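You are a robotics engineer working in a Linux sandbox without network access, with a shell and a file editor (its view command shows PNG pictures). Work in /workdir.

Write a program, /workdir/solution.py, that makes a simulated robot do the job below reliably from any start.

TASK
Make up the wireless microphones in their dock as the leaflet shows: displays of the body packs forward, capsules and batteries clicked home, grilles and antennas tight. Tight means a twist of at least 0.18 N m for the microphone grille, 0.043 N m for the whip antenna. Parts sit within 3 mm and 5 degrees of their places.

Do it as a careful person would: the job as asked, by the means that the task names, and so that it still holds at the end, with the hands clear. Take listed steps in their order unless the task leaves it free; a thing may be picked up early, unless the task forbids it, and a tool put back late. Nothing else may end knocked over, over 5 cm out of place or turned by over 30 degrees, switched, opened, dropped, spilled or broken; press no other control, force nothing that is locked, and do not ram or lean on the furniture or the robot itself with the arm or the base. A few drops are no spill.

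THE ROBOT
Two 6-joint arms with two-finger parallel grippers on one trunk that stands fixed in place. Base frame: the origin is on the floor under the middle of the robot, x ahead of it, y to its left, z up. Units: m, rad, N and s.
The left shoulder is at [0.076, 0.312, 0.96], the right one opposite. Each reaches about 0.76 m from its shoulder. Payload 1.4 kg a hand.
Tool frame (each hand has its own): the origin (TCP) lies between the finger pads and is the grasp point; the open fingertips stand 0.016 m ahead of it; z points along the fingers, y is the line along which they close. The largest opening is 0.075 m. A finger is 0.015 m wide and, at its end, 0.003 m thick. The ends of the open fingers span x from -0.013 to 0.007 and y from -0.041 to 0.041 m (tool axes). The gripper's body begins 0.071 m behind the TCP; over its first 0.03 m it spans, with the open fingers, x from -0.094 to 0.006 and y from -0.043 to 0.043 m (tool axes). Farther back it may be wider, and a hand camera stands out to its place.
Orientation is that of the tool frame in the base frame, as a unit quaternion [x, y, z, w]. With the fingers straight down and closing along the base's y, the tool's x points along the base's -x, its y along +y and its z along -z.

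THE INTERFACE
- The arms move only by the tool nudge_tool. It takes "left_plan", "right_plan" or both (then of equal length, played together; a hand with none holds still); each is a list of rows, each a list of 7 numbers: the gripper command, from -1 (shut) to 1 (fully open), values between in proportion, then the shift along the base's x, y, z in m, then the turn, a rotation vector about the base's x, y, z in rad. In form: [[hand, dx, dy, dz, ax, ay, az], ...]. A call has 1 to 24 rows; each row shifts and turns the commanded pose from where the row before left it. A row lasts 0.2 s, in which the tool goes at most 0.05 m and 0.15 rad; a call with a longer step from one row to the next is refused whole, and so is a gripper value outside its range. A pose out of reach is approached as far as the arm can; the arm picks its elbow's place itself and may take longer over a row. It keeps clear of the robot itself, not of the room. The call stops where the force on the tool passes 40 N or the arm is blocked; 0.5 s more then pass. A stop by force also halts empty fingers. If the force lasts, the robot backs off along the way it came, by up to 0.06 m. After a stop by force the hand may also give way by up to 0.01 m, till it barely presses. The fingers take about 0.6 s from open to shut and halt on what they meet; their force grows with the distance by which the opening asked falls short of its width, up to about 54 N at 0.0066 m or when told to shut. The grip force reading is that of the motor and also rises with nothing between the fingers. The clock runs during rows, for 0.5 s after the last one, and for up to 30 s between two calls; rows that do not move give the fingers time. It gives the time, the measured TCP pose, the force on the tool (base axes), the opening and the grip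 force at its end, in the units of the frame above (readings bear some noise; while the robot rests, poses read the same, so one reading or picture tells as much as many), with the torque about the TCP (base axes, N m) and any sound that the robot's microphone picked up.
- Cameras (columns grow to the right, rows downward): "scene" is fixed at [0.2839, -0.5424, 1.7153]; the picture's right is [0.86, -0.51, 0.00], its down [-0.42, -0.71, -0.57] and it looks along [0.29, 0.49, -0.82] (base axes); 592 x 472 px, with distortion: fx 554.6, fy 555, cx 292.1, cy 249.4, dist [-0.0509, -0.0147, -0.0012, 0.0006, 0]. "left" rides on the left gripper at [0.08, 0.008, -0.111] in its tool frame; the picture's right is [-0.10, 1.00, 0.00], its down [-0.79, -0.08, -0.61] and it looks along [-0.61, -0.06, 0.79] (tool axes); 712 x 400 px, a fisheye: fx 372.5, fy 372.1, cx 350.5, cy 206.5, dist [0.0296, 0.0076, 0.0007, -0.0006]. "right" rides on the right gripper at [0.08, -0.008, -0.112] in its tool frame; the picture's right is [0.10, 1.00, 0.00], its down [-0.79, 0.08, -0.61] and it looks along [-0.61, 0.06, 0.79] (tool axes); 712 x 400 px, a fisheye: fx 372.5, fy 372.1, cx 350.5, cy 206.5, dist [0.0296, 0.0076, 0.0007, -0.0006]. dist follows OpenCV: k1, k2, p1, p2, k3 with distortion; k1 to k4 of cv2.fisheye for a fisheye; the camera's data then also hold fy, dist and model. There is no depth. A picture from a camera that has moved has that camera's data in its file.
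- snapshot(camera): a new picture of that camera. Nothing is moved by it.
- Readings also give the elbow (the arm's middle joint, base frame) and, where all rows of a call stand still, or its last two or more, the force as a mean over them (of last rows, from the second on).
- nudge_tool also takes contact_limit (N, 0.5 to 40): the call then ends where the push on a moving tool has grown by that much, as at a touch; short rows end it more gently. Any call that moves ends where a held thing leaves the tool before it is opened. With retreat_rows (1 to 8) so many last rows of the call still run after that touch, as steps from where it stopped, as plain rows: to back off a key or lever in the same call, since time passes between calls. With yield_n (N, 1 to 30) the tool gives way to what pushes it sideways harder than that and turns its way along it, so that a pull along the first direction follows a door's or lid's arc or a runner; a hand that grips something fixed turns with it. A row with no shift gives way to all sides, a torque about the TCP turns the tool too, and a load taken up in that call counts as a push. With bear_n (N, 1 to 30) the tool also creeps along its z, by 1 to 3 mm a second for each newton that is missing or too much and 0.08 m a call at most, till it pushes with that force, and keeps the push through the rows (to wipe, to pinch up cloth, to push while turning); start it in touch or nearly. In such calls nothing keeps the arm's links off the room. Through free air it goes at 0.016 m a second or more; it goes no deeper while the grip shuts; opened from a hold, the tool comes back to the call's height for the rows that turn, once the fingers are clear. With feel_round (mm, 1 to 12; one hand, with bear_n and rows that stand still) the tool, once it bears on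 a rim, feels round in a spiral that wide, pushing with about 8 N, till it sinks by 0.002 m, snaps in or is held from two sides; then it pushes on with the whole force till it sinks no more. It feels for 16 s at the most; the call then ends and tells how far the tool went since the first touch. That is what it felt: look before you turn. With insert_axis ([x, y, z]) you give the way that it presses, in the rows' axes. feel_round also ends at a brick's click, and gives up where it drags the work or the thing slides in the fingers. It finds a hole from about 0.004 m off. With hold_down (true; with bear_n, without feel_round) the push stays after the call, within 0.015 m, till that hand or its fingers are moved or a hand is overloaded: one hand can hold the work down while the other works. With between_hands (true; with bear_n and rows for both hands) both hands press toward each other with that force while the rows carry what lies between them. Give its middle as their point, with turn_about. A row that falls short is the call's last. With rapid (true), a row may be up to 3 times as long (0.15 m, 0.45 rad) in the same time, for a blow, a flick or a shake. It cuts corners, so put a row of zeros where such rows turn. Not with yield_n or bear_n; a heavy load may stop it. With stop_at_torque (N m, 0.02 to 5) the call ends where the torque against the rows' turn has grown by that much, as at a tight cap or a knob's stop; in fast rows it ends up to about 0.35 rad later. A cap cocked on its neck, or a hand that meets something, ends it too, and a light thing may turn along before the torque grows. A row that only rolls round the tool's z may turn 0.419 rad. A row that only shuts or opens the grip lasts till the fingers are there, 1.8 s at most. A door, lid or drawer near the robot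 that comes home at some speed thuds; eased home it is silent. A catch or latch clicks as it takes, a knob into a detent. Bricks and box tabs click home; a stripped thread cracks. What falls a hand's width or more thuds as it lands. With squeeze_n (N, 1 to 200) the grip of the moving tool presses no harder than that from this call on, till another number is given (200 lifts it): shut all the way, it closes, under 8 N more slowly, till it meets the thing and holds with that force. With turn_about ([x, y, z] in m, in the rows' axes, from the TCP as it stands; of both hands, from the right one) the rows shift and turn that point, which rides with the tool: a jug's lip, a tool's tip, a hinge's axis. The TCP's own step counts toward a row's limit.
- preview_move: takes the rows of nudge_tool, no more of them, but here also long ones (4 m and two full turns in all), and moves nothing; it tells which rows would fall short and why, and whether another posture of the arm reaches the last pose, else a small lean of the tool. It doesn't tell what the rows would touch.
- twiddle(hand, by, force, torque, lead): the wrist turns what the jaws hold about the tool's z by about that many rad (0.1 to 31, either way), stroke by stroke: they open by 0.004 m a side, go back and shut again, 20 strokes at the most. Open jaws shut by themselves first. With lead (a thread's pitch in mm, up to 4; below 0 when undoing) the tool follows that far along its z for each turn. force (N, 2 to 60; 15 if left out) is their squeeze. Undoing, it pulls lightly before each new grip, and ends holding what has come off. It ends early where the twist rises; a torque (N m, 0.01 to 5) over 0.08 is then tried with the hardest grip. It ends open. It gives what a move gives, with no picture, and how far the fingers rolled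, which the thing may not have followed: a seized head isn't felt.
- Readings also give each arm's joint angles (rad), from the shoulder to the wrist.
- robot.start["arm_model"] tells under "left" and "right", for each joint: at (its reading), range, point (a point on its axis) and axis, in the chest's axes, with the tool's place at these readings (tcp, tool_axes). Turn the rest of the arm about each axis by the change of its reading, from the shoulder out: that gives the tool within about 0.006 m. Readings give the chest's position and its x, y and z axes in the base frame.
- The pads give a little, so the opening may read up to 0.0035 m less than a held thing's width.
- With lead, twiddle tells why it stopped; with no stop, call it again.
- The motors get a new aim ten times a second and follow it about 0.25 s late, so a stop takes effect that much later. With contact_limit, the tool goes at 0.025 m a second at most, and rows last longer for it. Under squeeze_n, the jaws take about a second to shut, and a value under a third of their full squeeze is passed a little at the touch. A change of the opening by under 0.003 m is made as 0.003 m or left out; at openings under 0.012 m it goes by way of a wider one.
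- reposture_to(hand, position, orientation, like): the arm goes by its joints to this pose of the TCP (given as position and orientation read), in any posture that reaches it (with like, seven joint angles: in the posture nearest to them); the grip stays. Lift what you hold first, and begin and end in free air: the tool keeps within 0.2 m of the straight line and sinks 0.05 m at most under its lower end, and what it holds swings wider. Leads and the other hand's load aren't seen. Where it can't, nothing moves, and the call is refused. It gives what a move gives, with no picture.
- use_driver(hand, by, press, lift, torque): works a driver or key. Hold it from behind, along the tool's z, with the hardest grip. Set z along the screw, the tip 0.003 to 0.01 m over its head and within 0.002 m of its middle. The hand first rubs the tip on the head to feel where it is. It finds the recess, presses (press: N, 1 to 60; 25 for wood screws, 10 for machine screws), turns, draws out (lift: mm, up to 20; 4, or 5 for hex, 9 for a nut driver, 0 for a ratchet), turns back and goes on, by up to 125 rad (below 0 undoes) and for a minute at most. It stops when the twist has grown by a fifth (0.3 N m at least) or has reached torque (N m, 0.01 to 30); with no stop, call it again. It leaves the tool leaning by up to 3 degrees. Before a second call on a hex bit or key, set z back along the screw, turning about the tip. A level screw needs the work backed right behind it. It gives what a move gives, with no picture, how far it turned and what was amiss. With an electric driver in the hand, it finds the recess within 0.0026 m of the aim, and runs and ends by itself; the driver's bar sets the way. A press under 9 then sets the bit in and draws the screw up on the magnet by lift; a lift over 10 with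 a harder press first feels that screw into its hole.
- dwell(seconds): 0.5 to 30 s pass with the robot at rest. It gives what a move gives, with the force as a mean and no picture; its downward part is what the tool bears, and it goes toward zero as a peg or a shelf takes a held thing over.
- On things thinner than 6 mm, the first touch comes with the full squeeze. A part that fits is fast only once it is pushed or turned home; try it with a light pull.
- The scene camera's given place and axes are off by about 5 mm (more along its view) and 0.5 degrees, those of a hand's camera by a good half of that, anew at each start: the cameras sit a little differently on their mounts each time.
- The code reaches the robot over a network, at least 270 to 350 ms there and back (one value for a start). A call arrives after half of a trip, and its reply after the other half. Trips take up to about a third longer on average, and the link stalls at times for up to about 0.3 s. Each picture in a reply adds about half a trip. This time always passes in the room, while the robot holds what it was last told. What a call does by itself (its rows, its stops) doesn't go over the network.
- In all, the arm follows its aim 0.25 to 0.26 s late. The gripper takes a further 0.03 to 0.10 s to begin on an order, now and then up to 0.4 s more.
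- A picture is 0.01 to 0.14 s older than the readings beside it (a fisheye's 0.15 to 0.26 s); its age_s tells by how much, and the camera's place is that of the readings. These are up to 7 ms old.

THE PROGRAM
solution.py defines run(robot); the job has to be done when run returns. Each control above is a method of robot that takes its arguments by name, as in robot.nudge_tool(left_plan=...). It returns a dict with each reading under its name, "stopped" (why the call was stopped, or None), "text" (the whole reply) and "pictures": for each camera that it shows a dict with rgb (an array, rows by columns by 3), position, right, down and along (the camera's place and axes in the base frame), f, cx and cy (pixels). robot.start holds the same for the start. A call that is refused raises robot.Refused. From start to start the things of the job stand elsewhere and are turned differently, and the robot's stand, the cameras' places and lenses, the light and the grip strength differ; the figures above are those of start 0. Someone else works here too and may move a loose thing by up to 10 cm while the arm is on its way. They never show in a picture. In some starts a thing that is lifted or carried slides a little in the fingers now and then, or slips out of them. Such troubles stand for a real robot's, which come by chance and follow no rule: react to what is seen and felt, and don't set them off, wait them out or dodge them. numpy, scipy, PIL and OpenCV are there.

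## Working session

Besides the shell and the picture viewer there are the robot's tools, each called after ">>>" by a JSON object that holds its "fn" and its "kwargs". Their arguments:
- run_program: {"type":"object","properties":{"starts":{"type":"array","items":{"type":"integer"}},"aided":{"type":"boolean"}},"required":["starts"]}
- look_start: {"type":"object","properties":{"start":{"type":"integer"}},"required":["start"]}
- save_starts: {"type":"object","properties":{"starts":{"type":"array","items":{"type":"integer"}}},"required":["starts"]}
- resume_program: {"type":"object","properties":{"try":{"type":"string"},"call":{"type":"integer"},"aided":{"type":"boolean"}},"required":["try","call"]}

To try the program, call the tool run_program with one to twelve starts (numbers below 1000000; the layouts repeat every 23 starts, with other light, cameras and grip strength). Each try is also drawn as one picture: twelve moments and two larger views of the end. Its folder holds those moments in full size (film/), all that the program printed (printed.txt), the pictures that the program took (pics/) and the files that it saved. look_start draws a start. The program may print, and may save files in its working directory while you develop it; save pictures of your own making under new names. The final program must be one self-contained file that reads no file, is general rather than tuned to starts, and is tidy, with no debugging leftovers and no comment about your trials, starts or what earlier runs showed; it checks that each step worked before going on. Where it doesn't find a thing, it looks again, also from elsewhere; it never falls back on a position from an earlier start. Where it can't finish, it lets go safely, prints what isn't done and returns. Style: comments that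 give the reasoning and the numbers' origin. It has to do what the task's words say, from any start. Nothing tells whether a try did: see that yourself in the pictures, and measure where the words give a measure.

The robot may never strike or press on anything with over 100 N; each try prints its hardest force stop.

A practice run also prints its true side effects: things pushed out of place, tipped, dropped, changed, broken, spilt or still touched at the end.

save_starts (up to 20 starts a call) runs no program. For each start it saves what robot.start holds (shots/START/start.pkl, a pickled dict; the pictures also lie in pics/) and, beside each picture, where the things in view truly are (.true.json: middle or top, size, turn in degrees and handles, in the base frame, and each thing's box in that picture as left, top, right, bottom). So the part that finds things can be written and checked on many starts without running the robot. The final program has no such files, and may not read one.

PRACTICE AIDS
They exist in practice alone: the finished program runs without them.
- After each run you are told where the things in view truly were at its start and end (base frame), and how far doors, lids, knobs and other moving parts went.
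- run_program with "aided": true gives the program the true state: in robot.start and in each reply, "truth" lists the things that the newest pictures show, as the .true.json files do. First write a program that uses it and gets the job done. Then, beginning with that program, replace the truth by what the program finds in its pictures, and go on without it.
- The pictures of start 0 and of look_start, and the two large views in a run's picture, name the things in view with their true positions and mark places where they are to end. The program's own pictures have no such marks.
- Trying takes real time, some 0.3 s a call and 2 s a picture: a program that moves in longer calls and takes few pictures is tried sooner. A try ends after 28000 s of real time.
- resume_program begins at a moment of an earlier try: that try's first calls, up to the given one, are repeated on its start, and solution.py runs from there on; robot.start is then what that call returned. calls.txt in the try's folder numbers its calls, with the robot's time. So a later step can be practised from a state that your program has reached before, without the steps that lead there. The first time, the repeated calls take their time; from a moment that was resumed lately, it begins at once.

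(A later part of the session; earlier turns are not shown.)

>>> {"fn": "run_program", "kwargs": {"starts": [173,174,175,176,177,178,179,180,181,182], "aided": true}}

```text
start 173: the program crashed; ended at 5204 s after 2834 calls; force stops 0; side effects: radio cell0 on the floor; picture: runs/058_start173/film.png
truly, at the start (base frame, m): charging dock middle [0.63, -0.16, 0.765], turned 98.0 degrees; microphone handle middle [0.501, 0.048, 0.758], turned -84.0 degrees; red channel ring middle [0.35, 0.028, 0.748], turned 6.0 degrees; microphone handle middle [0.611, 0.157, 0.758], turned -127.0 degrees; blue channel ring middle [0.512, -0.195, 0.748], turned -105.0 degrees; black body pack middle [0.363, -0.173, 0.786], turned -177.0 degrees; beige body pack middle [0.623, -0.527, 0.786], turned -8.0 degrees; microphone capsule middle [0.421, -0.079, 0.752], turned 159.0 degrees; microphone grille middle [0.573, -0.428, 0.77], turned -156.0 degrees; microphone capsule middle [0.511, -0.285, 0.752], turned 147.0 degrees; microphone grille middle [0.493, -0.061, 0.77], turned 108.0 degrees; whip antenna middle [0.437, -0.36, 0.788], turned -85.0 degrees; slim battery middle [0.37, -0.372, 0.749], turned 168.0 degrees; whip antenna middle [0.44, -0.4, 0.788], turned -85.0 degrees; slim battery middle [0.528, -0.587, 0.749], turned 48.0 degrees; parts holder middle [0.442, -0.422, 0.75], turned -85.0 degrees
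truly, at the end (base frame, m): charging dock middle [0.628, -0.156, 0.765], turned 98.0 degrees; microphone handle middle [0.637, -0.278, 0.834], turned -32.0 degrees; red channel ring middle [0.636, -0.278, 0.893], turned 22.0 degrees; microphone handle middle [0.627, -0.202, 0.834], turned -112.0 degrees; blue channel ring middle [0.627, -0.202, 0.893], turned -172.0 degrees; black body pack middle [0.614, -0.128, 0.796], turned 97.0 degrees; beige body pack middle [0.604, -0.047, 0.796], turned 98.0 degrees; microphone grille middle [0.637, -0.278, 0.927], turned -129.0 degrees; microphone grille middle [0.627, -0.202, 0.927], turned 63.0 degrees; whip antenna middle [0.449, -0.319, 0.758], turned 20.0 degrees; slim battery middle [0.431, -0.226, 0.018], turned 34.0 degrees; whip antenna middle [0.614, -0.106, 0.876], turned -25.0 degrees; slim battery middle [0.617, -0.137, 0.818], turned 97.0 degrees; parts holder middle [0.442, -0.422, 0.75], turned -85.0 degrees
time cap

start 174: the program crashed; ended at 5202 s after 2894 calls; force stops 0; side effects: none; picture: runs/058_start174/film.png
truly, at the start (base frame, m): charging dock middle [0.607, -0.019, 0.765], turned 102.0 degrees; microphone handle middle [0.425, 0.204, 0.758], turned -93.0 degrees; red channel ring middle [0.425, 0.385, 0.748], turned 43.0 degrees; microphone handle middle [0.604, 0.308, 0.758], turned -92.0 degrees; blue channel ring middle [0.467, 0.102, 0.748], turned 165.0 degrees; black body pack middle [0.631, -0.294, 0.786], turned -30.0 degrees; beige body pack middle [0.381, -0.135, 0.786], turned -24.0 degrees; microphone capsule middle [0.454, 0.019, 0.752], turned 34.0 degrees; microphone grille middle [0.389, -0.229, 0.77], turned 2.0 degrees; microphone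 capsule middle [0.374, 0.028, 0.752], turned 97.0 degrees; microphone grille middle [0.651, -0.427, 0.77], turned -171.0 degrees; whip antenna middle [0.468, -0.275, 0.788], turned -90.0 degrees; slim battery middle [0.344, -0.35, 0.749], turned 111.0 degrees; whip antenna middle [0.468, -0.315, 0.788], turned -90.0 degrees; slim battery middle [0.374, -0.489, 0.749], turned 119.0 degrees; parts holder middle [0.468, -0.337, 0.75], turned -90.0 degrees
truly, at the end (base frame, m): charging dock middle [0.606, -0.017, 0.765], turned 102.0 degrees; microphone handle middle [0.623, -0.138, 0.834], turned -48.0 degrees; red channel ring middle [0.622, -0.139, 0.893], turned -14.0 degrees; microphone handle middle [0.607, -0.063, 0.834], turned 62.0 degrees; blue channel ring middle [0.607, -0.063, 0.893], turned -28.0 degrees; black body pack middle [0.589, 0.011, 0.796], turned 100.0 degrees; beige body pack middle [0.572, 0.091, 0.796], turned 102.0 degrees; microphone grille middle [0.607, -0.063, 0.927], turned -70.0 degrees; microphone grille middle [0.623, -0.138, 0.927], turned -84.0 degrees; whip antenna middle [0.588, 0.033, 0.876], turned -21.0 degrees; slim battery middle [0.593, 0.002, 0.817], turned 100.0 degrees; whip antenna middle [0.425, -0.313, 0.759], turned 179.0 degrees; slim battery middle [0.576, 0.083, 0.818], turned 102.0 degrees; parts holder middle [0.468, -0.337, 0.75], turned -91.0 degrees
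time cap

start 175: the program ran to its end; ended at 3039 s after 1730 calls; force stops 0; side effects: none; picture: runs/058_start175/film.png
truly, at the start (base frame, m): charging dock middle [0.56, 0.016, 0.765], turned 62.0 degrees; microphone handle middle [0.426, 0.248, 0.758], turned -93.0 degrees; red channel ring middle [0.297, 0.22, 0.748], turned -141.0 degrees; microphone handle middle [0.403, 0.364, 0.758], turned -84.0 degrees; blue channel ring middle [0.391, 0.146, 0.748], turned -19.0 degrees; black body pack middle [0.403, -0.454, 0.786], turned 79.0 degrees; beige body pack middle [0.632, -0.329, 0.786], turned 17.0 degrees; microphone capsule middle [0.382, 0.043, 0.752], turned 66.0 degrees; microphone grille middle [0.306, -0.27, 0.77], turned 2.0 degrees; microphone capsule middle [0.499, -0.2, 0.752], turned 117.0 degrees; microphone grille middle [0.306, -0.342, 0.77], turned -69.0 degrees; whip antenna middle [0.386, -0.198, 0.788], turned -88.0 degrees; slim battery middle [0.362, -0.035, 0.749], turned 174.0 degrees; whip antenna middle [0.387, -0.238, 0.788], turned -88.0 degrees; slim battery middle [0.593, -0.244, 0.749], turned -13.0 degrees; parts holder middle [0.388, -0.26, 0.75], turned -88.0 degrees
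truly, at the end (base frame, m): charging dock middle [0.56, 0.017, 0.765], turned 62.0 degrees; microphone handle middle [0.495, -0.087, 0.834], turned -5.0 degrees; microphone handle middle [0.531, -0.02, 0.834], turned -127.0 degrees; blue channel ring middle [0.531, -0.02, 0.893], turned -36.0 degrees; black body pack middle [0.565, 0.048, 0.796], turned 62.0 degrees; beige body pack middle [0.604, 0.12, 0.796], turned 61.0 degrees; microphone capsule middle [0.531, -0.02, 0.921], turned 91.0 degrees; microphone grille middle [0.332, -0.326, 0.77], turned -4.0 degrees; whip antenna middle [0.577, 0.066, 0.876], turned -39.0 degrees; slim battery middle [0.563, 0.039, 0.817], turned 62.0 degrees; whip antenna middle [0.616, 0.139, 0.876], turned -30.0 degrees; slim battery middle [0.601, 0.112, 0.817], turned 61.0 degrees; parts holder middle [0.388, -0.26, 0.75], turned -88.0 degrees
t=3039 calls=1730 looks=316 undone=['CH2 grille']

start 176: the program crashed; ended at 5202 s after 2883 calls; force stops 0; side effects: none; picture: runs/058_start176/film.png
truly, at the start (base frame, m): charging dock middle [0.436, -0.158, 0.765], turned -146.0 degrees; microphone handle middle [0.255, 0.036, 0.758], turned -78.0 degrees; red channel ring middle [0.468, 0.209, 0.748], turned 139.0 degrees; microphone handle middle [0.273, 0.153, 0.758], turned -68.0 degrees; blue channel ring middle [0.207, -0.271, 0.748], turned 158.0 degrees; black body pack middle [0.215, -0.157, 0.786], turned 22.0 degrees; beige body pack middle [0.522, -0.498, 0.786], turned -92.0 degrees; microphone capsule middle [0.202, -0.064, 0.752], turned 176.0 degrees; microphone grille middle [0.201, -0.425, 0.77], turned 84.0 degrees; microphone capsule middle [0.467, 0.017, 0.752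], turned 92.0 degrees; microphone grille middle [0.208, -0.553, 0.77], turned 128.0 degrees; whip antenna middle [0.295, -0.349, 0.788], turned -64.0 degrees; slim battery middle [0.49, -0.349, 0.749], turned -61.0 degrees; whip antenna middle [0.313, -0.385, 0.788], turned -64.0 degrees; slim battery middle [0.294, -0.544, 0.749], turned -57.0 degrees; parts holder middle [0.322, -0.405, 0.75], turned -64.0 degrees
truly, at the end (base frame, m): charging dock middle [0.436, -0.158, 0.765], turned -146.0 degrees; microphone handle middle [0.543, 0.021, 0.761], turned -128.0 degrees; red channel ring middle [0.59, -0.016, 0.764], turned -146.0 degrees; microphone handle middle [0.478, -0.138, 0.834], turned -138.0 degrees; blue channel ring middle [0.478, -0.138, 0.893], turned -126.0 degrees; black body pack middle [0.417, -0.183, 0.796], turned -146.0 degrees; beige body pack middle [0.35, -0.23, 0.796], turned -146.0 degrees; microphone capsule middle [0.478, -0.138, 0.921], turned 20.0 degrees; microphone grille middle [0.619, -0.039, 0.766], turned -127.0 degrees; microphone grille middle [0.479, 0.02, 0.767], turned -124.0 degrees; whip antenna middle [0.398, -0.194, 0.876], turned -16.0 degrees; slim battery middle [0.423, -0.177, 0.819], turned 34.0 degrees; whip antenna middle [0.33, -0.241, 0.876], turned -35.0 degrees; slim battery middle [0.356, -0.223, 0.817], turned 35.0 degrees; parts holder middle [0.321, -0.403, 0.75], turned -64.0 degrees; leaflet middle [0.751, -0.117, 0.875], turned -81.0 degrees
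time cap

start 177: the program ran to its end; ended at 3242 s after 1887 calls; force stops 0; side effects: none; picture: runs/058_start177/film.png
truly, at the start (base frame, m): charging dock middle [0.661, 0.022, 0.765], turned 80.0 degrees; microphone handle middle [0.51, 0.237, 0.758], turned -92.0 degrees; red channel ring middle [0.381, 0.437, 0.748], turned 18.0 degrees; microphone handle middle [0.483, 0.325, 0.758], turned -101.0 degrees; blue channel ring middle [0.46, -0.162, 0.748], turned 173.0 degrees; black body pack middle [0.519, -0.453, 0.786], turned -168.0 degrees; beige body pack middle [0.366, -0.449, 0.786], turned -10.0 degrees; microphone capsule middle [0.374, -0.029, 0.752], turned 6.0 degrees; microphone grille middle [0.474, 0.16, 0.77], turned -168.0 degrees; microphone capsule middle [0.357, 0.04, 0.752], turned -164.0 degrees; microphone grille middle [0.353, -0.149, 0.77], turned 58.0 degrees; whip antenna middle [0.442, -0.237, 0.788], turned -97.0 degrees; slim battery middle [0.454, -0.056, 0.749], turned -127.0 degrees; whip antenna middle [0.437, -0.276, 0.788], turned -97.0 degrees; slim battery middle [0.655, -0.224, 0.749], turned 139.0 degrees; parts holder middle [0.434, -0.298, 0.75], turned -97.0 degrees
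truly, at the end (base frame, m): charging dock middle [0.661, 0.024, 0.765], turned 79.0 degrees; microphone handle middle [0.631, -0.095, 0.834], turned -104.0 degrees; red channel ring middle [0.631, -0.094, 0.893], turned -45.0 degrees; microphone handle middle [0.645, -0.02, 0.834], turned -52.0 degrees; blue channel ring middle [0.644, -0.02, 0.893], turned -85.0 degrees; black body pack middle [0.657, 0.056, 0.796], turned 79.0 degrees; beige body pack middle [0.672, 0.135, 0.796], turned 79.0 degrees; microphone grille middle [0.645, -0.02, 0.927], turned 177.0 degrees; microphone grille middle [0.631, -0.095, 0.927], turned -4.0 degrees; whip antenna middle [0.663, 0.077, 0.876], turned -41.0 degrees; slim battery middle [0.657, 0.047, 0.818], turned 79.0 degrees; whip antenna middle [0.678, 0.157, 0.876], turned -41.0 degrees; slim battery middle [0.672, 0.126, 0.818], turned 80.0 degrees; parts holder middle [0.434, -0.299, 0.75], turned -98.0 degrees
t=3242 calls=1887 looks=292 undone=[]

start 178: the program crashed; ended at 5202 s after 2932 calls; force stops 0; side effects: none; picture: runs/058_start178/film.png
truly, at the start (base frame, m): charging dock middle [0.605, -0.018, 0.765], turned -88.0 degrees; microphone handle middle [0.477, 0.207, 0.758], turned -93.0 degrees; red channel ring middle [0.472, -0.031, 0.748], turned -81.0 degrees; microphone handle middle [0.658, 0.235, 0.758], turned -102.0 degrees; blue channel ring middle [0.409, 0.045, 0.748], turned 44.0 degrees; black body pack middle [0.696, -0.288, 0.786], turned -70.0 degrees; beige body pack middle [0.439, -0.49, 0.786], turned 59.0 degrees; microphone capsule middle [0.484, 0.026, 0.752], turned 101.0 degrees; microphone grille middle [0.455, -0.103, 0.77], turned -102.0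 degrees; microphone capsule middle [0.458, 0.137, 0.752], turned 41.0 degrees; microphone grille middle [0.598, -0.286, 0.77], turned -166.0 degrees; whip antenna middle [0.489, -0.281, 0.788], turned -90.0 degrees; slim battery middle [0.422, -0.199, 0.749], turned -32.0 degrees; whip antenna middle [0.488, -0.321, 0.788], turned -90.0 degrees; slim battery middle [0.69, -0.389, 0.749], turned 143.0 degrees; parts holder middle [0.488, -0.343, 0.75], turned -90.0 degrees
truly, at the end (base frame, m): charging dock middle [0.605, 0.019, 0.765], turned -83.0 degrees; microphone handle middle [0.606, 0.065, 0.834], turned -103.0 degrees; red channel ring middle [0.597, 0.141, 0.893], turned -102.0 degrees; microphone handle middle [0.597, 0.141, 0.834], turned -152.0 degrees; blue channel ring middle [0.606, 0.065, 0.893], turned 54.0 degrees; black body pack middle [0.751, -0.164, 0.756], turned -139.0 degrees; beige body pack middle [0.629, -0.092, 0.796], turned -83.0 degrees; microphone grille middle [0.597, 0.141, 0.927], turned -124.0 degrees; microphone capsule middle [0.606, 0.065, 0.921], turned -142.0 degrees; microphone grille middle [0.4, -0.307, 0.767], turned 16.0 degrees; whip antenna middle [0.629, -0.114, 0.876], turned -44.0 degrees; slim battery middle [0.408, -0.385, 0.749], turned 170.0 degrees; whip antenna middle [0.488, -0.321, 0.788], turned -90.0 degrees; leaflet middle [0.895, 0.056, 0.875], turned -79.0 degrees; parts holder middle [0.488, -0.343, 0.75], turned -90.0 degrees
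time cap

start 179: the program ran to its end; ended at 2750 s after 1593 calls; force stops 0; side effects: none; picture: runs/058_start179/film.png
truly, at the start (base frame, m): charging dock middle [0.541, 0.038, 0.765], turned -83.0 degrees; microphone handle middle [0.441, 0.245, 0.758], turned -94.0 degrees; red channel ring middle [0.427, 0.054, 0.748], turned -150.0 degrees; microphone handle middle [0.579, 0.342, 0.758], turned -91.0 degrees; blue channel ring middle [0.365, 0.001, 0.748], turned 4.0 degrees; black body pack middle [0.459, -0.198, 0.786], turned 104.0 degrees; beige body pack middle [0.367, -0.334, 0.786], turned -2.0 degrees; microphone capsule middle [0.435, 0.163, 0.752], turned -90.0 degrees; microphone grille middle [0.685, -0.062, 0.77], turned 113.0 degrees; microphone capsule middle [0.38, 0.112, 0.752], turned -38.0 degrees; microphone grille middle [0.686, -0.151, 0.77], turned 176.0 degrees; whip antenna middle [0.454, -0.285, 0.788], turned -81.0 degrees; slim battery middle [0.604, -0.218, 0.749], turned -17.0 degrees; whip antenna middle [0.46, -0.325, 0.788], turned -81.0 degrees; slim battery middle [0.367, -0.22, 0.749], turned 71.0 degrees; parts holder middle [0.463, -0.346, 0.75], turned -81.0 degrees
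truly, at the end (base frame, m): charging dock middle [0.541, 0.036, 0.765], turned -83.0 degrees; microphone handle middle [0.534, 0.159, 0.834], turned 103.0 degrees; red channel ring middle [0.534, 0.158, 0.893], turned 100.0 degrees; microphone handle middle [0.544, 0.083, 0.834], turned -72.0 degrees; blue channel ring middle [0.544, 0.083, 0.893], turned -22.0 degrees; black body pack middle [0.554, 0.008, 0.796], turned -83.0 degrees; beige body pack middle [0.565, -0.074, 0.796], turned -83.0 degrees; microphone grille middle [0.534, 0.159, 0.927], turned -2.0 degrees; microphone grille middle [0.544, 0.083, 0.927], turned 138.0 degrees; whip antenna middle [0.555, -0.014, 0.876], turned -15.0 degrees; slim battery middle [0.551, 0.016, 0.818], turned 97.0 degrees; whip antenna middle [0.566, -0.096, 0.876], turned -33.0 degrees; slim battery middle [0.562, -0.065, 0.818], turned 97.0 degrees; parts holder middle [0.463, -0.346, 0.75], turned -82.0 degrees
t=2750 calls=1593 looks=263 undone=[]

start 180: the program ran to its end; ended at 3336 s after 1896 calls; force stops 0; side effects: none; picture: runs/058_start180/film.png
truly, at the start (base frame, m): charging dock middle [0.609, 0.036, 0.765], turned -107.0 degrees; microphone handle middle [0.493, 0.263, 0.758], turned -85.0 degrees; red channel ring middle [0.393, -0.027, 0.748], turned -138.0 degrees; microphone handle middle [0.478, 0.354, 0.758], turned -106.0 degrees; blue channel ring middle [0.447, 0.152, 0.748], turned 13.0 degrees; black body pack middle [0.622, -0.219, 0.786], turned -9.0 degrees; beige body pack middle [0.352, -0.323, 0.786], turned 135.0 degrees; microphone capsule middle [0.498, -0.198, 0.752], turned 150.0 degrees; microphone grille middle [0.571, -0.296, 0.77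], turned 140.0 degrees; microphone capsule middle [0.455, 0.042, 0.752], turned -16.0 degrees; microphone grille middle [0.431, -0.123, 0.77], turned -30.0 degrees; whip antenna middle [0.43, -0.226, 0.788], turned -90.0 degrees; slim battery middle [0.352, -0.108, 0.749], turned 162.0 degrees; whip antenna middle [0.43, -0.266, 0.788], turned -90.0 degrees; slim battery middle [0.497, -0.29, 0.749], turned 7.0 degrees; parts holder middle [0.43, -0.288, 0.75], turned -90.0 degrees
truly, at the end (base frame, m): charging dock middle [0.608, 0.033, 0.765], turned -107.0 degrees; microphone handle middle [0.652, 0.147, 0.834], turned 96.0 degrees; red channel ring middle [0.652, 0.147, 0.893], turned 95.0 degrees; microphone handle middle [0.63, 0.075, 0.834], turned -139.0 degrees; blue channel ring middle [0.63, 0.075, 0.893], turned -107.0 degrees; black body pack middle [0.609, 0.001, 0.796], turned -107.0 degrees; beige body pack middle [0.584, -0.077, 0.796], turned -107.0 degrees; microphone grille middle [0.63, 0.075, 0.927], turned -39.0 degrees; microphone grille middle [0.652, 0.147, 0.927], turned -153.0 degrees; whip antenna middle [0.601, -0.02, 0.876], turned -11.0 degrees; slim battery middle [0.61, 0.01, 0.819], turned -107.0 degrees; whip antenna middle [0.576, -0.097, 0.876], turned -67.0 degrees; slim battery middle [0.585, -0.068, 0.817], turned 73.0 degrees; parts holder middle [0.43, -0.287, 0.75], turned -90.0 degrees
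t=3336 calls=1896 looks=302 undone=[]

start 181: the program crashed; ended at 5210 s after 2789 calls; force stops 0; side effects: radio cell0 on the floor; radio cell1 on the floor; picture: runs/058_start181/film.png
truly, at the start (base frame, m): charging dock middle [0.581, 0.122, 0.765], turned -58.0 degrees; microphone handle middle [0.392, 0.238, 0.758], turned -35.0 degrees; red channel ring middle [0.316, -0.004, 0.748], turned -78.0 degrees; microphone handle middle [0.284, 0.257, 0.758], turned -41.0 degrees; blue channel ring middle [0.331, 0.084, 0.748], turned 136.0 degrees; black body pack middle [0.39, 0.1, 0.786], turned -46.0 degrees; beige body pack middle [0.386, -0.058, 0.786], turned 72.0 degrees; microphone capsule middle [0.185, 0.094, 0.752], turned -147.0 degrees; microphone grille middle [0.625, -0.144, 0.77], turned 108.0 degrees; microphone capsule middle [0.295, 0.118, 0.752], turned -123.0 degrees; microphone grille middle [0.433, 0.007, 0.77], turned 132.0 degrees; whip antenna middle [0.484, -0.137, 0.788], turned -40.0 degrees; slim battery middle [0.736, -0.276, 0.749], turned 46.0 degrees; whip antenna middle [0.515, -0.163, 0.788], turned -40.0 degrees; slim battery middle [0.651, -0.237, 0.749], turned 133.0 degrees; leaflet middle [0.716, 0.295, 0.875], turned -48.0 degrees
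truly, at the end (base frame, m): charging dock middle [0.581, 0.121, 0.765], turned -58.0 degrees; microphone handle middle [0.524, 0.229, 0.834], turned 133.0 degrees; red channel ring middle [0.524, 0.228, 0.893], turned -165.0 degrees; microphone handle middle [0.563, 0.165, 0.834], turned -32.0 degrees; blue channel ring middle [0.562, 0.164, 0.893], turned 175.0 degrees; black body pack middle [0.605, 0.101, 0.796], turned -58.0 degrees; beige body pack middle [0.648, 0.031, 0.796], turned -58.0 degrees; microphone capsule middle [0.563, 0.165, 0.921], turned -147.0 degrees; microphone grille middle [0.763, -0.236, 0.766], turned 110.0 degrees; microphone grille middle [0.524, 0.229, 0.927], turned 62.0 degrees; whip antenna middle [0.446, -0.145, 0.764], turned -79.0 degrees; slim battery middle [0.659, 0.186, 0.007], turned -52.0 degrees; whip antenna middle [0.493, -0.13, 0.765], turned 43.0 degrees; slim battery middle [0.462, -0.404, 0.007], turned 170.0 degrees
time cap

start 182: the program ran to its end; ended at 3343 s after 1821 calls; force stops 0; side effects: none; picture: runs/058_start182/film.png
truly, at the start (base frame, m): charging dock middle [0.505, 0.052, 0.765], turned -86.0 degrees; microphone handle middle [0.529, 0.254, 0.758], turned -91.0 degrees; red channel ring middle [0.384, 0.125, 0.748], turned -10.0 degrees; microphone handle middle [0.47, 0.351, 0.758], turned -101.0 degrees; blue channel ring middle [0.374, 0.036, 0.748], turned -19.0 degrees; black body pack middle [0.666, -0.385, 0.786], turned -41.0 degrees; beige body pack middle [0.649, -0.277, 0.786], turned 139.0 degrees; microphone capsule middle [0.536, -0.173, 0.752], turned -172.0 degrees; microphone grille middle [0.394, -0.139, 0.77], turned 159.0 degrees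; microphone capsule middle [0.607, 0.139, 0.752], turned -84.0 degrees; microphone grille middle [0.559, -0.262, 0.77], turned -64.0 degrees; whip antenna middle [0.47, -0.216, 0.788], turned -97.0 degrees; slim battery middle [0.368, -0.268, 0.749], turned -52.0 degrees; whip antenna middle [0.465, -0.256, 0.788], turned -97.0 degrees; slim battery middle [0.471, -0.449, 0.749], turned 77.0 degrees; parts holder middle [0.462, -0.278, 0.75], turned -97.0 degrees
truly, at the end (base frame, m): charging dock middle [0.505, 0.051, 0.765], turned -86.0 degrees; microphone handle middle [0.51, 0.098, 0.834], turned 142.0 degrees; red channel ring middle [0.504, 0.174, 0.893], turned -31.0 degrees; microphone handle middle [0.504, 0.174, 0.834], turned -172.0 degrees; blue channel ring middle [0.51, 0.097, 0.893], turned -8.0 degrees; black body pack middle [0.517, 0.022, 0.796], turned -86.0 degrees; beige body pack middle [0.524, -0.06, 0.796], turned -86.0 degrees; microphone capsule middle [0.51, 0.098, 0.921], turned -154.0 degrees; microphone grille middle [0.41, -0.209, 0.77], turned -102.0 degrees; microphone grille middle [0.504, 0.174, 0.927], turned -119.0 degrees; whip antenna middle [0.517, 0.0, 0.876], turned -34.0 degrees; slim battery middle [0.515, 0.031, 0.817], turned 94.0 degrees; whip antenna middle [0.523, -0.082, 0.876], turned -55.0 degrees; slim battery middle [0.521, -0.051, 0.818], turned 94.0 degrees; parts holder middle [0.461, -0.278, 0.75], turned -96.0 degrees
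t=3343 calls=1821 looks=335 undone=['CH2 grille']
```

```bash
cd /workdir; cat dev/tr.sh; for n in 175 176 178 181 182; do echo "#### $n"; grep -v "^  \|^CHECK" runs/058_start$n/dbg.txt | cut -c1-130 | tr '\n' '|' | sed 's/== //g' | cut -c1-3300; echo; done
```

```text
#!/bin/sh
# troubles of a run
for d in /workdir/runs/$1*; do echo "${d##*start}: $(grep -v '^   \|^  legs\|^==\|^CHECK\|^  drag [a-z ]* [0-9]* 0' $d/dbg.txt | cut -c1-100 | sed 's/is not where it was thought to be/NW/' | uniq -c | sed 's/^ *1 //; s/^ *//' | tr '\n' ';')"; done
#### 175
the dock  t=0|CH1 handle  t=89|CH2 handle  t=165|INJECTED drop of handle handle(406 365 759 y-84 t89)|CH2 handle: (injected)|the handle slipped out of the left hand|CH2 handle  t=221|CH1 red ring  t=278|CH2 blue ring  t=383|CH1 capsule  t=460|CH2 capsule  t=562|CH1 grille  t=649|INJECTED drop of grille grille(335 -313 770 y7 t156)|CH1 grille: (injected)|the grille slipped out of the left hand|CH1 grille  t=693|CH1 grille: the right arm was stopped: stopped in row 18 (right hand): the held thing left the tool; the commanded pose is now the|CH1 grille  t=1068|CH2 grille  t=1194|CH2 grille: the grille is not where it was thought to be|CH2 grille  t=1208|CH2 grille: the grille is not where it was thought to be|CH2 grille  t=1240|CH2 grille: the grille is not where it was thought to be|CH2 grille  t=1280|CH2 grille: the grille is not where it was thought to be|CH2 grille  t=1331|CH2 grille: the grille is not where it was thought to be|CH2 grille  t=1357|CH2 grille: no grasp brings it to its place|CH3 black pack  t=1401|INJECTED drop of black pack black (461 -510 756 y33 t90)|CH3 black pack: (injected)|the black pack slipped out of the right hand|CH3 black pack  t=1441|CH4 beige pack  t=1570|CH3 antenna  t=1684|CH4 antenna  t=2022|CH3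 battery  t=2372|CH3 battery: the battery is not where it was thought to be|CH3 battery  t=2405|CH4 battery  t=2556|CH2 grille  t=2766|CH2 grille: the grille is not where it was thought to be|CH2 grille  t=2788|CH2 grille: the grille is not where it was thought to be|CH2 grille  t=2814|CH2 grille: the grille is not where it was thought to be|CH2 grille  t=2844|CH2 grille: the grille is not where it was thought to be|CH2 grille  t=2874|CH2 grille: the grille is not where it was thought to be|CH2 grille  t=2905|CH2 grille: the grille is not where it was thought to be|CH2 grille  t=2936|CH2 grille: the grille is not where it was thought to be|CH2 grille  t=2966|CH2 grille: the grille is not where it was thought to be|not done: CH2 grille|

#### 176
the dock  t=0|CH1 handle  t=84|CH2 handle  t=149|CH1 red ring  t=210|CH2 blue ring  t=265|INJECTED drop of black pack black (250 -92 787 y3 t0)|CH2 blue ring: (injected)|the black pack slipped out of the right hand|CH2 blue ring  t=334|CH1 capsule  t=482|CH2 capsule  t=552|INJECTED drop of capsule capsul(273 -55 755 y18 t0)|CH2 capsule: (injected)|the capsule slipped out of the right hand|CH2 capsule  t=691|CH1 grille  t=801|CH1 grille: the grille is gone from its place|CH1 grille  t=1172|CH1 grille: the dock is gone from its place|CH1 grille  t=1285|CH1 grille: the grille is gone from its place|CH1 grille  t=1481|CH1 grille: the grille is not where it was thought to be|CH1 grille  t=1582|CH1 grille: the grille is gone from its place|CH1 grille  t=1664|CH1 grille: the grille is not where it was thought to be|CH1 grille  t=1868|CH1 grille: the grille is not where it was thought to be|CH1 grille  t=1902|CH1 grille: it is nowhere to be seen|CH2 grille  t=2111|CH2 grille: the grille is not where it was thought to be|CH2 grille  t=2251|CH2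 grille: the grille is not where it was thought to be|CH2 grille  t=2463|CH2 grille: the grille is not where it was thought to be|CH2 grille  t=2503|CH2 grille: the grille is not where it was thought to be|CH2 grille  t=2544|CH2 grille: the grille is not where it was thought to be|CH2 grille  t=2578|CH2 grille: the grille is not where it was thought to be|CH2 grille  t=2623|CH2 grille: the grille is not where it was thought to be|CH2 grille  t=2651|CH2 grille: the grille is not where it was thought to be|CH3 black pack  t=2684|CH4 beige pack  t=2833|CH3 antenna  t=2912|INJECTED drop of antenna antenn(312 -383 788 y-64 t0)|CH3 antenna: (injected)|the antenna slipped out of the left hand|CH3 antenna  t=2959|CH4 antenna  t=3603|CH3 battery  t=3927|CH4 battery  t=4126|CH1 grille  t=4314|CH1 grille: the grille is not where it was thought to be|CH1 grille  t=4343|CH1 grille: the grille is gone from its place|CH1 grille  t=4363|CH1 grille: the grille is not where it was thought to be|CH1 grille  t=4380|CH1 grille: the dock is gone from its place|CH1 grille  t=4501|CH1 grille: the dock is gone from its place|CH1 grille  t=4577|CH1 grille: the dock is gone from its place|CH1 grille  t=4728|CH1 grille: the dock is gone from its place|CH1 grille  t=4954|CH1 grille: the dock is gone from its place|CH2 grille  t=5075|CH2 grille: the dock is gone from its place|CH2 grille  t=5193|

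#### 178
the dock  t=0|CH1 handle  t=71|CH2 handle  t=173|CH1 red ring  t=237|CH2 blue ring  t=291|INJECTED drop of blue ring blue r(446 61 748 y43 t0)|CH2 blue ring: (injected)|the blue ring slipped out of the right hand|CH2 blue ring  t=327|CH1 capsule  t=383|CH2 capsule  t=448|CH1 grille  t=525|CH2 grille  t=922|INJECTED drop of grille grille(665 -225 770 y66 t180)|CH2 grille: (injected)|the grille slipped out of the right hand|CH2 grille  t=956|CH2 grille: the grille is gone from its place|CH2 grille  t=1028|CH2 grille: the grille is not where it was thought to be|CH2 grille  t=1065|CH2 grille: the grille is not where it was thought to be|CH2 grille  t=1097|CH2 grille: the grille is not where it was thought to be|CH2 grille  t=1116|CH2 grille: the grille is not where it was thought to be|CH2 grille  t=1153|CH2 grille: the grille is not where it was thought to be|CH2 grille  t=1183|CH2 grille: the grille is gone from its place|CH3 black pack  t=1193|INJECTED drop of black pack black (756 -165 756 y-137 t90)|CH3 black pack: (injected)|the black pack slipped out of the right hand|CH3 black pack  t=1229|CH3 black pack: no grasp brings it to its place|CH3 black pack  t=1709|CH3 black pack: no grasp brings it to its place|CH3 black pack  t=2158|CH3 black pack: no grasp brings it to its place|CH4 beige pack  t=2610|INJECTED drop of beige pack beige (407 -489 787 y-23 t0)|CH4 beige pack: (injected)|CH4 beige pack  t=2656|CH4 antenna  t=2736|CH4 battery  t=3065|CH4 battery: something lies where the battery was to be put|CH4 battery  t=3107|INJECTED drop of battery batter(683 -329 749 y144 t90)|CH4 battery: (injected)|the battery slipped out of the right hand|CH4 battery  t=3168|CH2 grille  t=3419|CH2 grille: the grille is not where it was thought to be|CH2 grille  t=3440|CH2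 grille: the grille is not where it was thought to be|CH2 grille  t=3476|CH2 grille: the grille is not where it was thought to be|CH2 grille  t=3503|CH2 grille: the grille is not where it was thought to be|CH2 grille  t=3525|CH2 grille: the grille is not where it was thought to be|CH2 grille  t=3551|CH2 grille: the grille is not where it was thought to be|CH2 grille  t=3582|CH2 grille: the grille is not where it was thought to be|CH2 grille  t=3645|CH2 grille: the grille is not where it was thought to be|CH3 black pack  t=3661|CH3 black pack: the black pack is gone from its place|CH3 black pack  t=3903|CH3 black pack: the black pack is gone from its place|CH3 black pack  t=4302|CH3 black pack: the black pack is gone from its place|CH3 black pack  t=4706|CH3 black pack: the black pack is gone from its place|CH3 black pack  t=4945|

#### 181
the dock  t=0|CH1 handle  t=76|CH2 handle  t=138|CH2 handle: the handle is not where it was thought to be|CH2 handle  t=157|CH1 red ring  t=289|CH2 blue ring  t=395|INJECTED drop of blue ring blue r(319 77 748 y136 t0)|CH2 blue ring: (injected)|the blue ring slipped out of the left hand|CH2 blue ring  t=438|CH2 blue ring: the blue ring is gone from its place|CH2 blue ring  t=460|CH1 capsule  t=520|INJECTED drop of capsule capsul(296 117 753 y-36 t90)|CH1 capsule: (injected)|the capsule slipped out of the left hand|CH1 capsule  t=602|CH2 capsule  t=698|CH1 grille  t=932|CH2 grille  t=1371|INJECTED drop of grille grille(763 -239 767 y110 t90)|CH2 grille: (injected)|the grille slipped out of the left hand|CH2 grille  t=1410|CH2 grille: the grille is not where it was thought to be|CH2 grille  t=1444|CH2 grille: the grille is not where it was thought to be|CH2 grille  t=1467|CH2 grille: the grille is not where it was thought to be|CH2 grille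  t=1489|CH2 grille: the grille is not where it was thought to be|CH2 grille  t=1519|CH2 grille: the grille is not where it was thought to be|CH2 grille  t=1543|CH2 grille: the grille is not where it was thought to be|CH2 grille  t=1565|CH2 grille: the grille is not where it was thought to be|CH3 black pack  t=1588|CH4 beige pack  t=1652|CH3 antenna  t=1768|INJECTED drop of antenna antenn(515 -163 788 y-40 t0)|CH3 antenna: (injected)|the antenna slipped out of the right hand|CH3 antenna  t=1811|INJECTED drop of antenna antenn(493 -130 765 y43 t90)|CH3 antenna: (injected)|the antenna slipped out of the left hand|CH3 antenna  t=2029|CH3 antenna: it is nowhere to be seen|CH3 antenna  t=2208|CH3 antenna: the antenna is gone from its place|CH3 antenna  t=2388|CH3 antenna: it is nowhere to be seen|CH3 antenna  t=2530|CH3 antenna: it is nowhere to be seen|CH3 antenna  t=2688|CH3 antenna: it is nowhere to be seen|CH3 antenna  t=2869|CH3 antenna: it is nowhere to be seen|CH4 antenna  t=3044|CH4 antenna: it is nowhere to be seen|CH4 antenna  t=3223|CH4 antenna: it is nowhere to be seen|CH4 antenna  t=3386|CH4 antenna: it is nowhere to be seen|CH4 antenna  t=3524|CH4 antenna: it is nowhere to be seen|CH4 antenna  t=3690|CH4 antenna: it is nowhere to be seen|CH4 antenna  t=3831|CH4 antenna: it is nowhere to be seen|CH4 antenna  t=4003|CH4 antenna: it is nowhere to be seen|CH4 antenna  t=4151|CH4 antenna: it is nowhere to be seen|CH3 battery  t=4294|CH3 battery: the battery is gone from its place|CH3 battery  t=4370|CH3 battery: the battery is gone from its place|CH3 battery  t=4693|CH3 battery: the battery is gone from its place|CH3 battery  t=4912|CH3 battery: it is nowhere to be seen|CH3 battery  t=5099|

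#### 182
the dock  t=0|CH1 handle  t=70|INJECTED drop of handle handle(470 351 758 y-102 t89)|CH1 handle: (injected)|the handle slipped out of the left hand|CH1 handle  t=116|INJECTED drop of handle handle(479 350 759 y-102 t89)|CH1 handle: (injected)|the handle slipped out of the left hand|CH1 handle  t=164|CH1 handle: the left arm was stopped: stopped in row 3 (left hand): the held thing left the tool; the commanded pose is now the me|the handle slipped out of the left hand|CH1 handle  t=203|CH2 handle  t=309|CH1 red ring  t=417|CH2 blue ring  t=482|CH1 capsule  t=542|CH2 capsule  t=678|CH1 grille  t=799|INJECTED drop of grille grille(412 -236 769 y-125 t111)|CH1 grille: (injected)|the grille slipped out of the left hand|CH1 grille  t=841|CH1 grille: the grille is gone from its place|CH1 grille  t=853|CH1 grille: the grille is gone from its place|CH1 grille  t=865|CH1 grille: the grille is not where it was thought to be|CH1 grille  t=901|CH1 grille: the grille is gone from its place|CH1 grille  t=941|CH2 grille  t=1334|CH2 grille: the grille is not where it was thought to be|CH2 grille  t=1364|CH2 grille: the grille is not where it was thought to be|CH2 grille  t=1408|CH2 grille: the grille is not where it was thought to be|CH2 grille  t=1439|CH2 grille: the grille is not where it was thought to be|CH2 grille  t=1489|CH2 grille: the grille is not where it was thought to be|CH2 grille  t=1526|CH2 grille: the grille is not where it was thought to be|CH2 grille  t=1580|CH2 grille: the grille is not where it was thought to be|CH2 grille  t=1625|CH2 grille: the grille is not where it was thought to be|CH3 black pack  t=1670|CH4 beige pack  t=1724|CH3 antenna  t=1784|INJECTED drop of antenna antenn(470 -206 800 y-89 t0)|CH3 antenna: (injected)|the antenna slipped out of the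 right hand|CH3 antenna  t=1839|CH3 antenna: the antenna is gone from its place|CH3 antenna  t=1855|CH4 antenna  t=2251|CH4 antenna: the antenna lies otherwise than planned for|CH4 antenna  t=2282|CH3 battery  t=2600|CH4 battery  t=2778|CH4 battery: the right arm was stopped: stopped in row 3 (right hand): the held thing left the tool; the commanded pose is now the|the battery slipped out of the right hand|CH4 battery  t=2822|INJECTED drop of battery batter(452 -449 749 y95 t90)|CH4 battery: (injected)|the battery slipped out of the right hand|CH4 battery  t=2888|CH2 grille  t=3107|CH2 grille: the grille is not where it was thought to be|CH2 grille  t=3135|CH2 grille: the grille is gone from its place|CH2 grille  t=3144|CH2 grille: the grille is not where it was thought to be|CH2 grille  t=3175|CH2 grille: the grille is not where it was thought to be|CH2 grille  t=3206|CH2 grille: the grille is not where it was thought to be|CH2 grille  t=3240|CH2 grille: the grille is gone from its place|CH2 grille  t=3251|CH2 grille: the grille is not where it was thought to be|CH2 grille  t=3268|CH2 grille: the grille is gone from its place|not done: CH2 grille|
```

```bash
cd /workdir; sed -n 147,227p src/b_shapes.py; cat > dev/t69.py <<'E'
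# true poses of named things over the looks of a run (changes only)
import sys,glob,pickle,numpy as np
from offline import read_log
d=glob.glob(f'/workdir/runs/{sys.argv[1]}*')[0]; _,log=read_log(d); known=[]
for n,name,kw,r,look in log:
    for t in r.get('truth') or []:
        if sys.argv[2] in t['name'] and t['centre'][2]<float(sys.argv[3]) and name=='snapshot':
            v=np.r_[np.array(t['centre'])*1e3,t['yaw']/3,t['tilt']]
            if not any(np.abs(v-k).max()<5 for k in known[-4:]):
                known.append(v); print('L%d(%.0f %.0f %.0f y%.0f t%.0f)'%(look,*v[:3],t['yaw'],t['tilt']),end=' ')
print()
E
export OPENBLAS_NUM_THREADS=1 PYTHONPATH=$PYTHONPATH:dev; for n in 175 176 178 181 182; do echo "# $n"; python3 dev/t69.py 058_start$n grille 0.775; done
```

```text
                          lathe([(12.5, 135), (12.5, 154), (11, 156)], (155, 160, 155)), tube(4.6, 156, 163, GOLD)])
RED_RING = Shape('red ring', [tube(17.7, 0, 11.8, (205, 75, 62)), spot(13.5, 11.8, (90, 80, 62), trust=0.5, vague=True)])
BLUE_RING = Shape('blue ring', [tube(17.7, 0, 11.8, (68, 118, 200)), spot(13.5, 11.8, (58, 85, 95), trust=0.5, vague=True)])
RINGS = (RED_RING, BLUE_RING)
CAPSULE = Shape('capsule', [lathe([(9.6, 0), (10.3, 0.7), (10.3, 7.8)], (50, 53, 49)),
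                            lathe([(10.2, 7.8), (10.2, 24.3), (8.9, 26)], GOLD), spot(8.4, 26, (125, 130, 110), trust=0.5, vague=True)])
GRILLE = Shape('grille', [lathe([(17.5, 13), (20.6, 17), (23, 23), (23.6, 31), (23.1, 39), (21, 46), (15.3, 52), (4, 56)],
                                (62, 65, 69), rounding=(7, 16)), tube(17.3, 0, 13, (82, 102, 87), trust=0.3, vague=True)])
ANTENNA = Shape('antenna', [lathe([(6.55, 8), (6.55, 35), (2.7, 44)], BLACK, tapered=True),
                            tube(2, 44, 84, BLACK, vague=True), tube(2.8, 84, 90, BLACK, vague=True),
                            tube(6.4, 0, 8, (140, 155, 148), trust=0.4, vague=True)])
BATTERY = Shape('battery', [block(18.1, 7.1, 2, 0, 48.4, (215, 215, 211)), block(18.1, 7.1, 2, 48.4, 61.6, (230, 108, 70))])


def body_pack(name, colour, rim):
    """The display is on the -y face and the belt clip on the +y face. The display's black `rim` shows only on a pale pack."""
    body = [loop(32 - bevel, 12 - bevel, 4.2 - bevel, z, steps=3) for bevel, z in ((0.6, 0), (0, 0.6), (0, 80.8), (1.2, 82))]
    return Shape(name, [Solid(np.vstack(body), colour, (4.2, 0)), tube(2.8, 82, 88.4, GOLD, at=(22, 0)),
                        patch((-27.5, 9.5), (-7.2, 7.2), 82, np.multiply(colour, 0.4)),
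                        brick((-21.3 - rim, 21.3 + rim), (-12.1, -12), (57.4 - rim, 74.4 + rim), (122, 138, 108), flat=True),
                        brick((-11.1, 11.1), (12, 15.5), (2, 69), (110, 132, 116), trust=0.5, vague=True)])


PACKS = BLACK_PACK, BEIGE_PACK = body_pack('black pack', (50, 56, 52), 0), body_pack('beige pack', (192, 174, 128), 1.5)

# The gripper, in the tool frame. A finger's y counts from its pad.
HAND_COLOUR = (38, 38, 38)


def finger(sign):
    def section(z, back, inner, outer):
        return [(x, sign * y, z) for x in (6.5, back) for y in (inner, outer)]
    tip, kink = section(16.5, -3.5, 0, 2.5), section(-8, -22.5, 1, 8)
    root = section(-49, -54, 4.4, 25) + section(-60, -62, 4.8, 25)
    slide = brick((-94, 5), (0, sign * 25), (-72, -60), HAND_COLOUR, trust=0)
    return Shape('finger', [Solid(tip + kink, HAND_COLOUR), Solid(kink + root, HAND_COLOUR, trust=0), slide])


FINGERS = [finger(-1), finger(1)]
PAD = (0, 0, 5 * MM)  # the middle between the pads
PALM = Shape('palm', [brick((-94, 6), (-45, 45), (-101, -60), HAND_COLOUR, trust=0)])
FINGER_SKINS = [skin(f.solids, lambda p: 4 * MM + 0.14 * np.linalg.norm(p)) for f in FINGERS]
PALM_SKIN = skin(PALM.solids, lambda p: 18 * MM)


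def lying(height_mm, rise=0.0, spin=0.0):
    """A part on its side with its top along x and its axis so high at its foot."""
    return shift(0, 0, height_mm * MM) @ rot_y(np.pi / 2 - rise) @ rot_z(spin)


def upside_down(shape):
    return shift(0, 0, shape.size[2]) @ rot_x(np.pi)


# How each part may safely be put down (the handle's taper lifts its top a little), and how else it may
# come to lie when it falls.
UPRIGHT = np.eye(4)
RESTS = {HANDLE: [lying(15, 2 / 135)], CAPSULE: [lying(10), UPRIGHT], ANTENNA: [lying(6.4)],
         BATTERY: [lying(7, 0, np.pi / 2), UPRIGHT]}
FALLEN_PACK = [lying(12, 0, np.pi / 2), lying(15.7, 0, -np.pi / 2), lying(32), lying(32, 0, np.pi)]
FALLS = {CAPSULE: [upside_down(CAPSULE)], GRILLE: [lying(17, 0.2), upside_down(GRILLE)],
         BATTERY: [upside_down(BATTERY), lying(18.1)], BLACK_PACK: FALLEN_PACK, BEIGE_PACK: FALLEN_PACK,
         **dict.fromkeys(RINGS, [lying(17.7)])}
# So near the table the hand can tilt through 75 degrees only. A part on its head is let go short of lying, and tips over.
TIPPING = {CAPSULE: [lying(18, -20 * DEG)], GRILLE: [lying(35.5, -20 * DEG), lying(17, 0.2)]}
ROUND = (HANDLE, *RINGS, CAPSULE, GRILLE, ANTENNA)
ANTENNA_HOLES = shift(np.array([-62, -22, 22, 62]) * MM, 0, 4 * MM)  # in the holder, whichever way round it is


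def same_pose(shape, A, B, within):
    """Whether two poses of a shape are about the same, but for its symmetry."""
    across = angle_between(A[:3, 0], B[:3, 0])
    across = 0 if shape in ROUND else min(across, np.pi - across) if shape in (BATTERY, HOLDER) else across
    return (np.linalg.norm(place(A, shape.centre) - place(B, shape.centre)) < within
            and max(across, angle_between(A[:3, 2], B[:3, 2])) < 25 * DEG)


def resting(shape, rest, xy, heading):
    """The pose of a part that rests in this way with its middle over a point of the table."""
    middle, xy = place(rest, shape.centre), np.asarray(xy)
    return shift(xy[..., 0], xy[..., 1], TABLE_Z) @ rot_z(heading) @ shift(-middle[0], -middle[1], 0) @ rest
# 175
L1(306 -270 770 y2 t0) L1(306 -342 770 y-69 t0) L99(335 -313 770 y7 t156) L99(301 -351 770 y-86 t0) L147(332 -326 770 y-4 t156) 
# 176
L1(201 -425 770 y84 t0) L1(208 -553 770 y128 t0) L160(619 -39 766 y-127 t87) L177(292 86 770 y-166 t0) L203(476 15 767 y-124 t90) L252(479 20 767 y-124 t90) 
# 178
L1(455 -103 770 y-102 t0) L1(598 -286 770 y-166 t0) L108(665 -225 770 y66 t180) L114(410 -295 769 y11 t111) L250(406 -312 768 y8 t74) L251(400 -307 767 y16 t90) 
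# 181
L1(625 -144 770 y108 t0) L1(433 7 770 y132 t0) L145(763 -239 767 y110 t90) 
# 182
L1(394 -139 770 y159 t0) L1(559 -262 770 y-64 t0) L117(412 -236 769 y-125 t111) L154(408 -231 769 y-97 t111) L250(410 -209 770 y-102 t133) 
```

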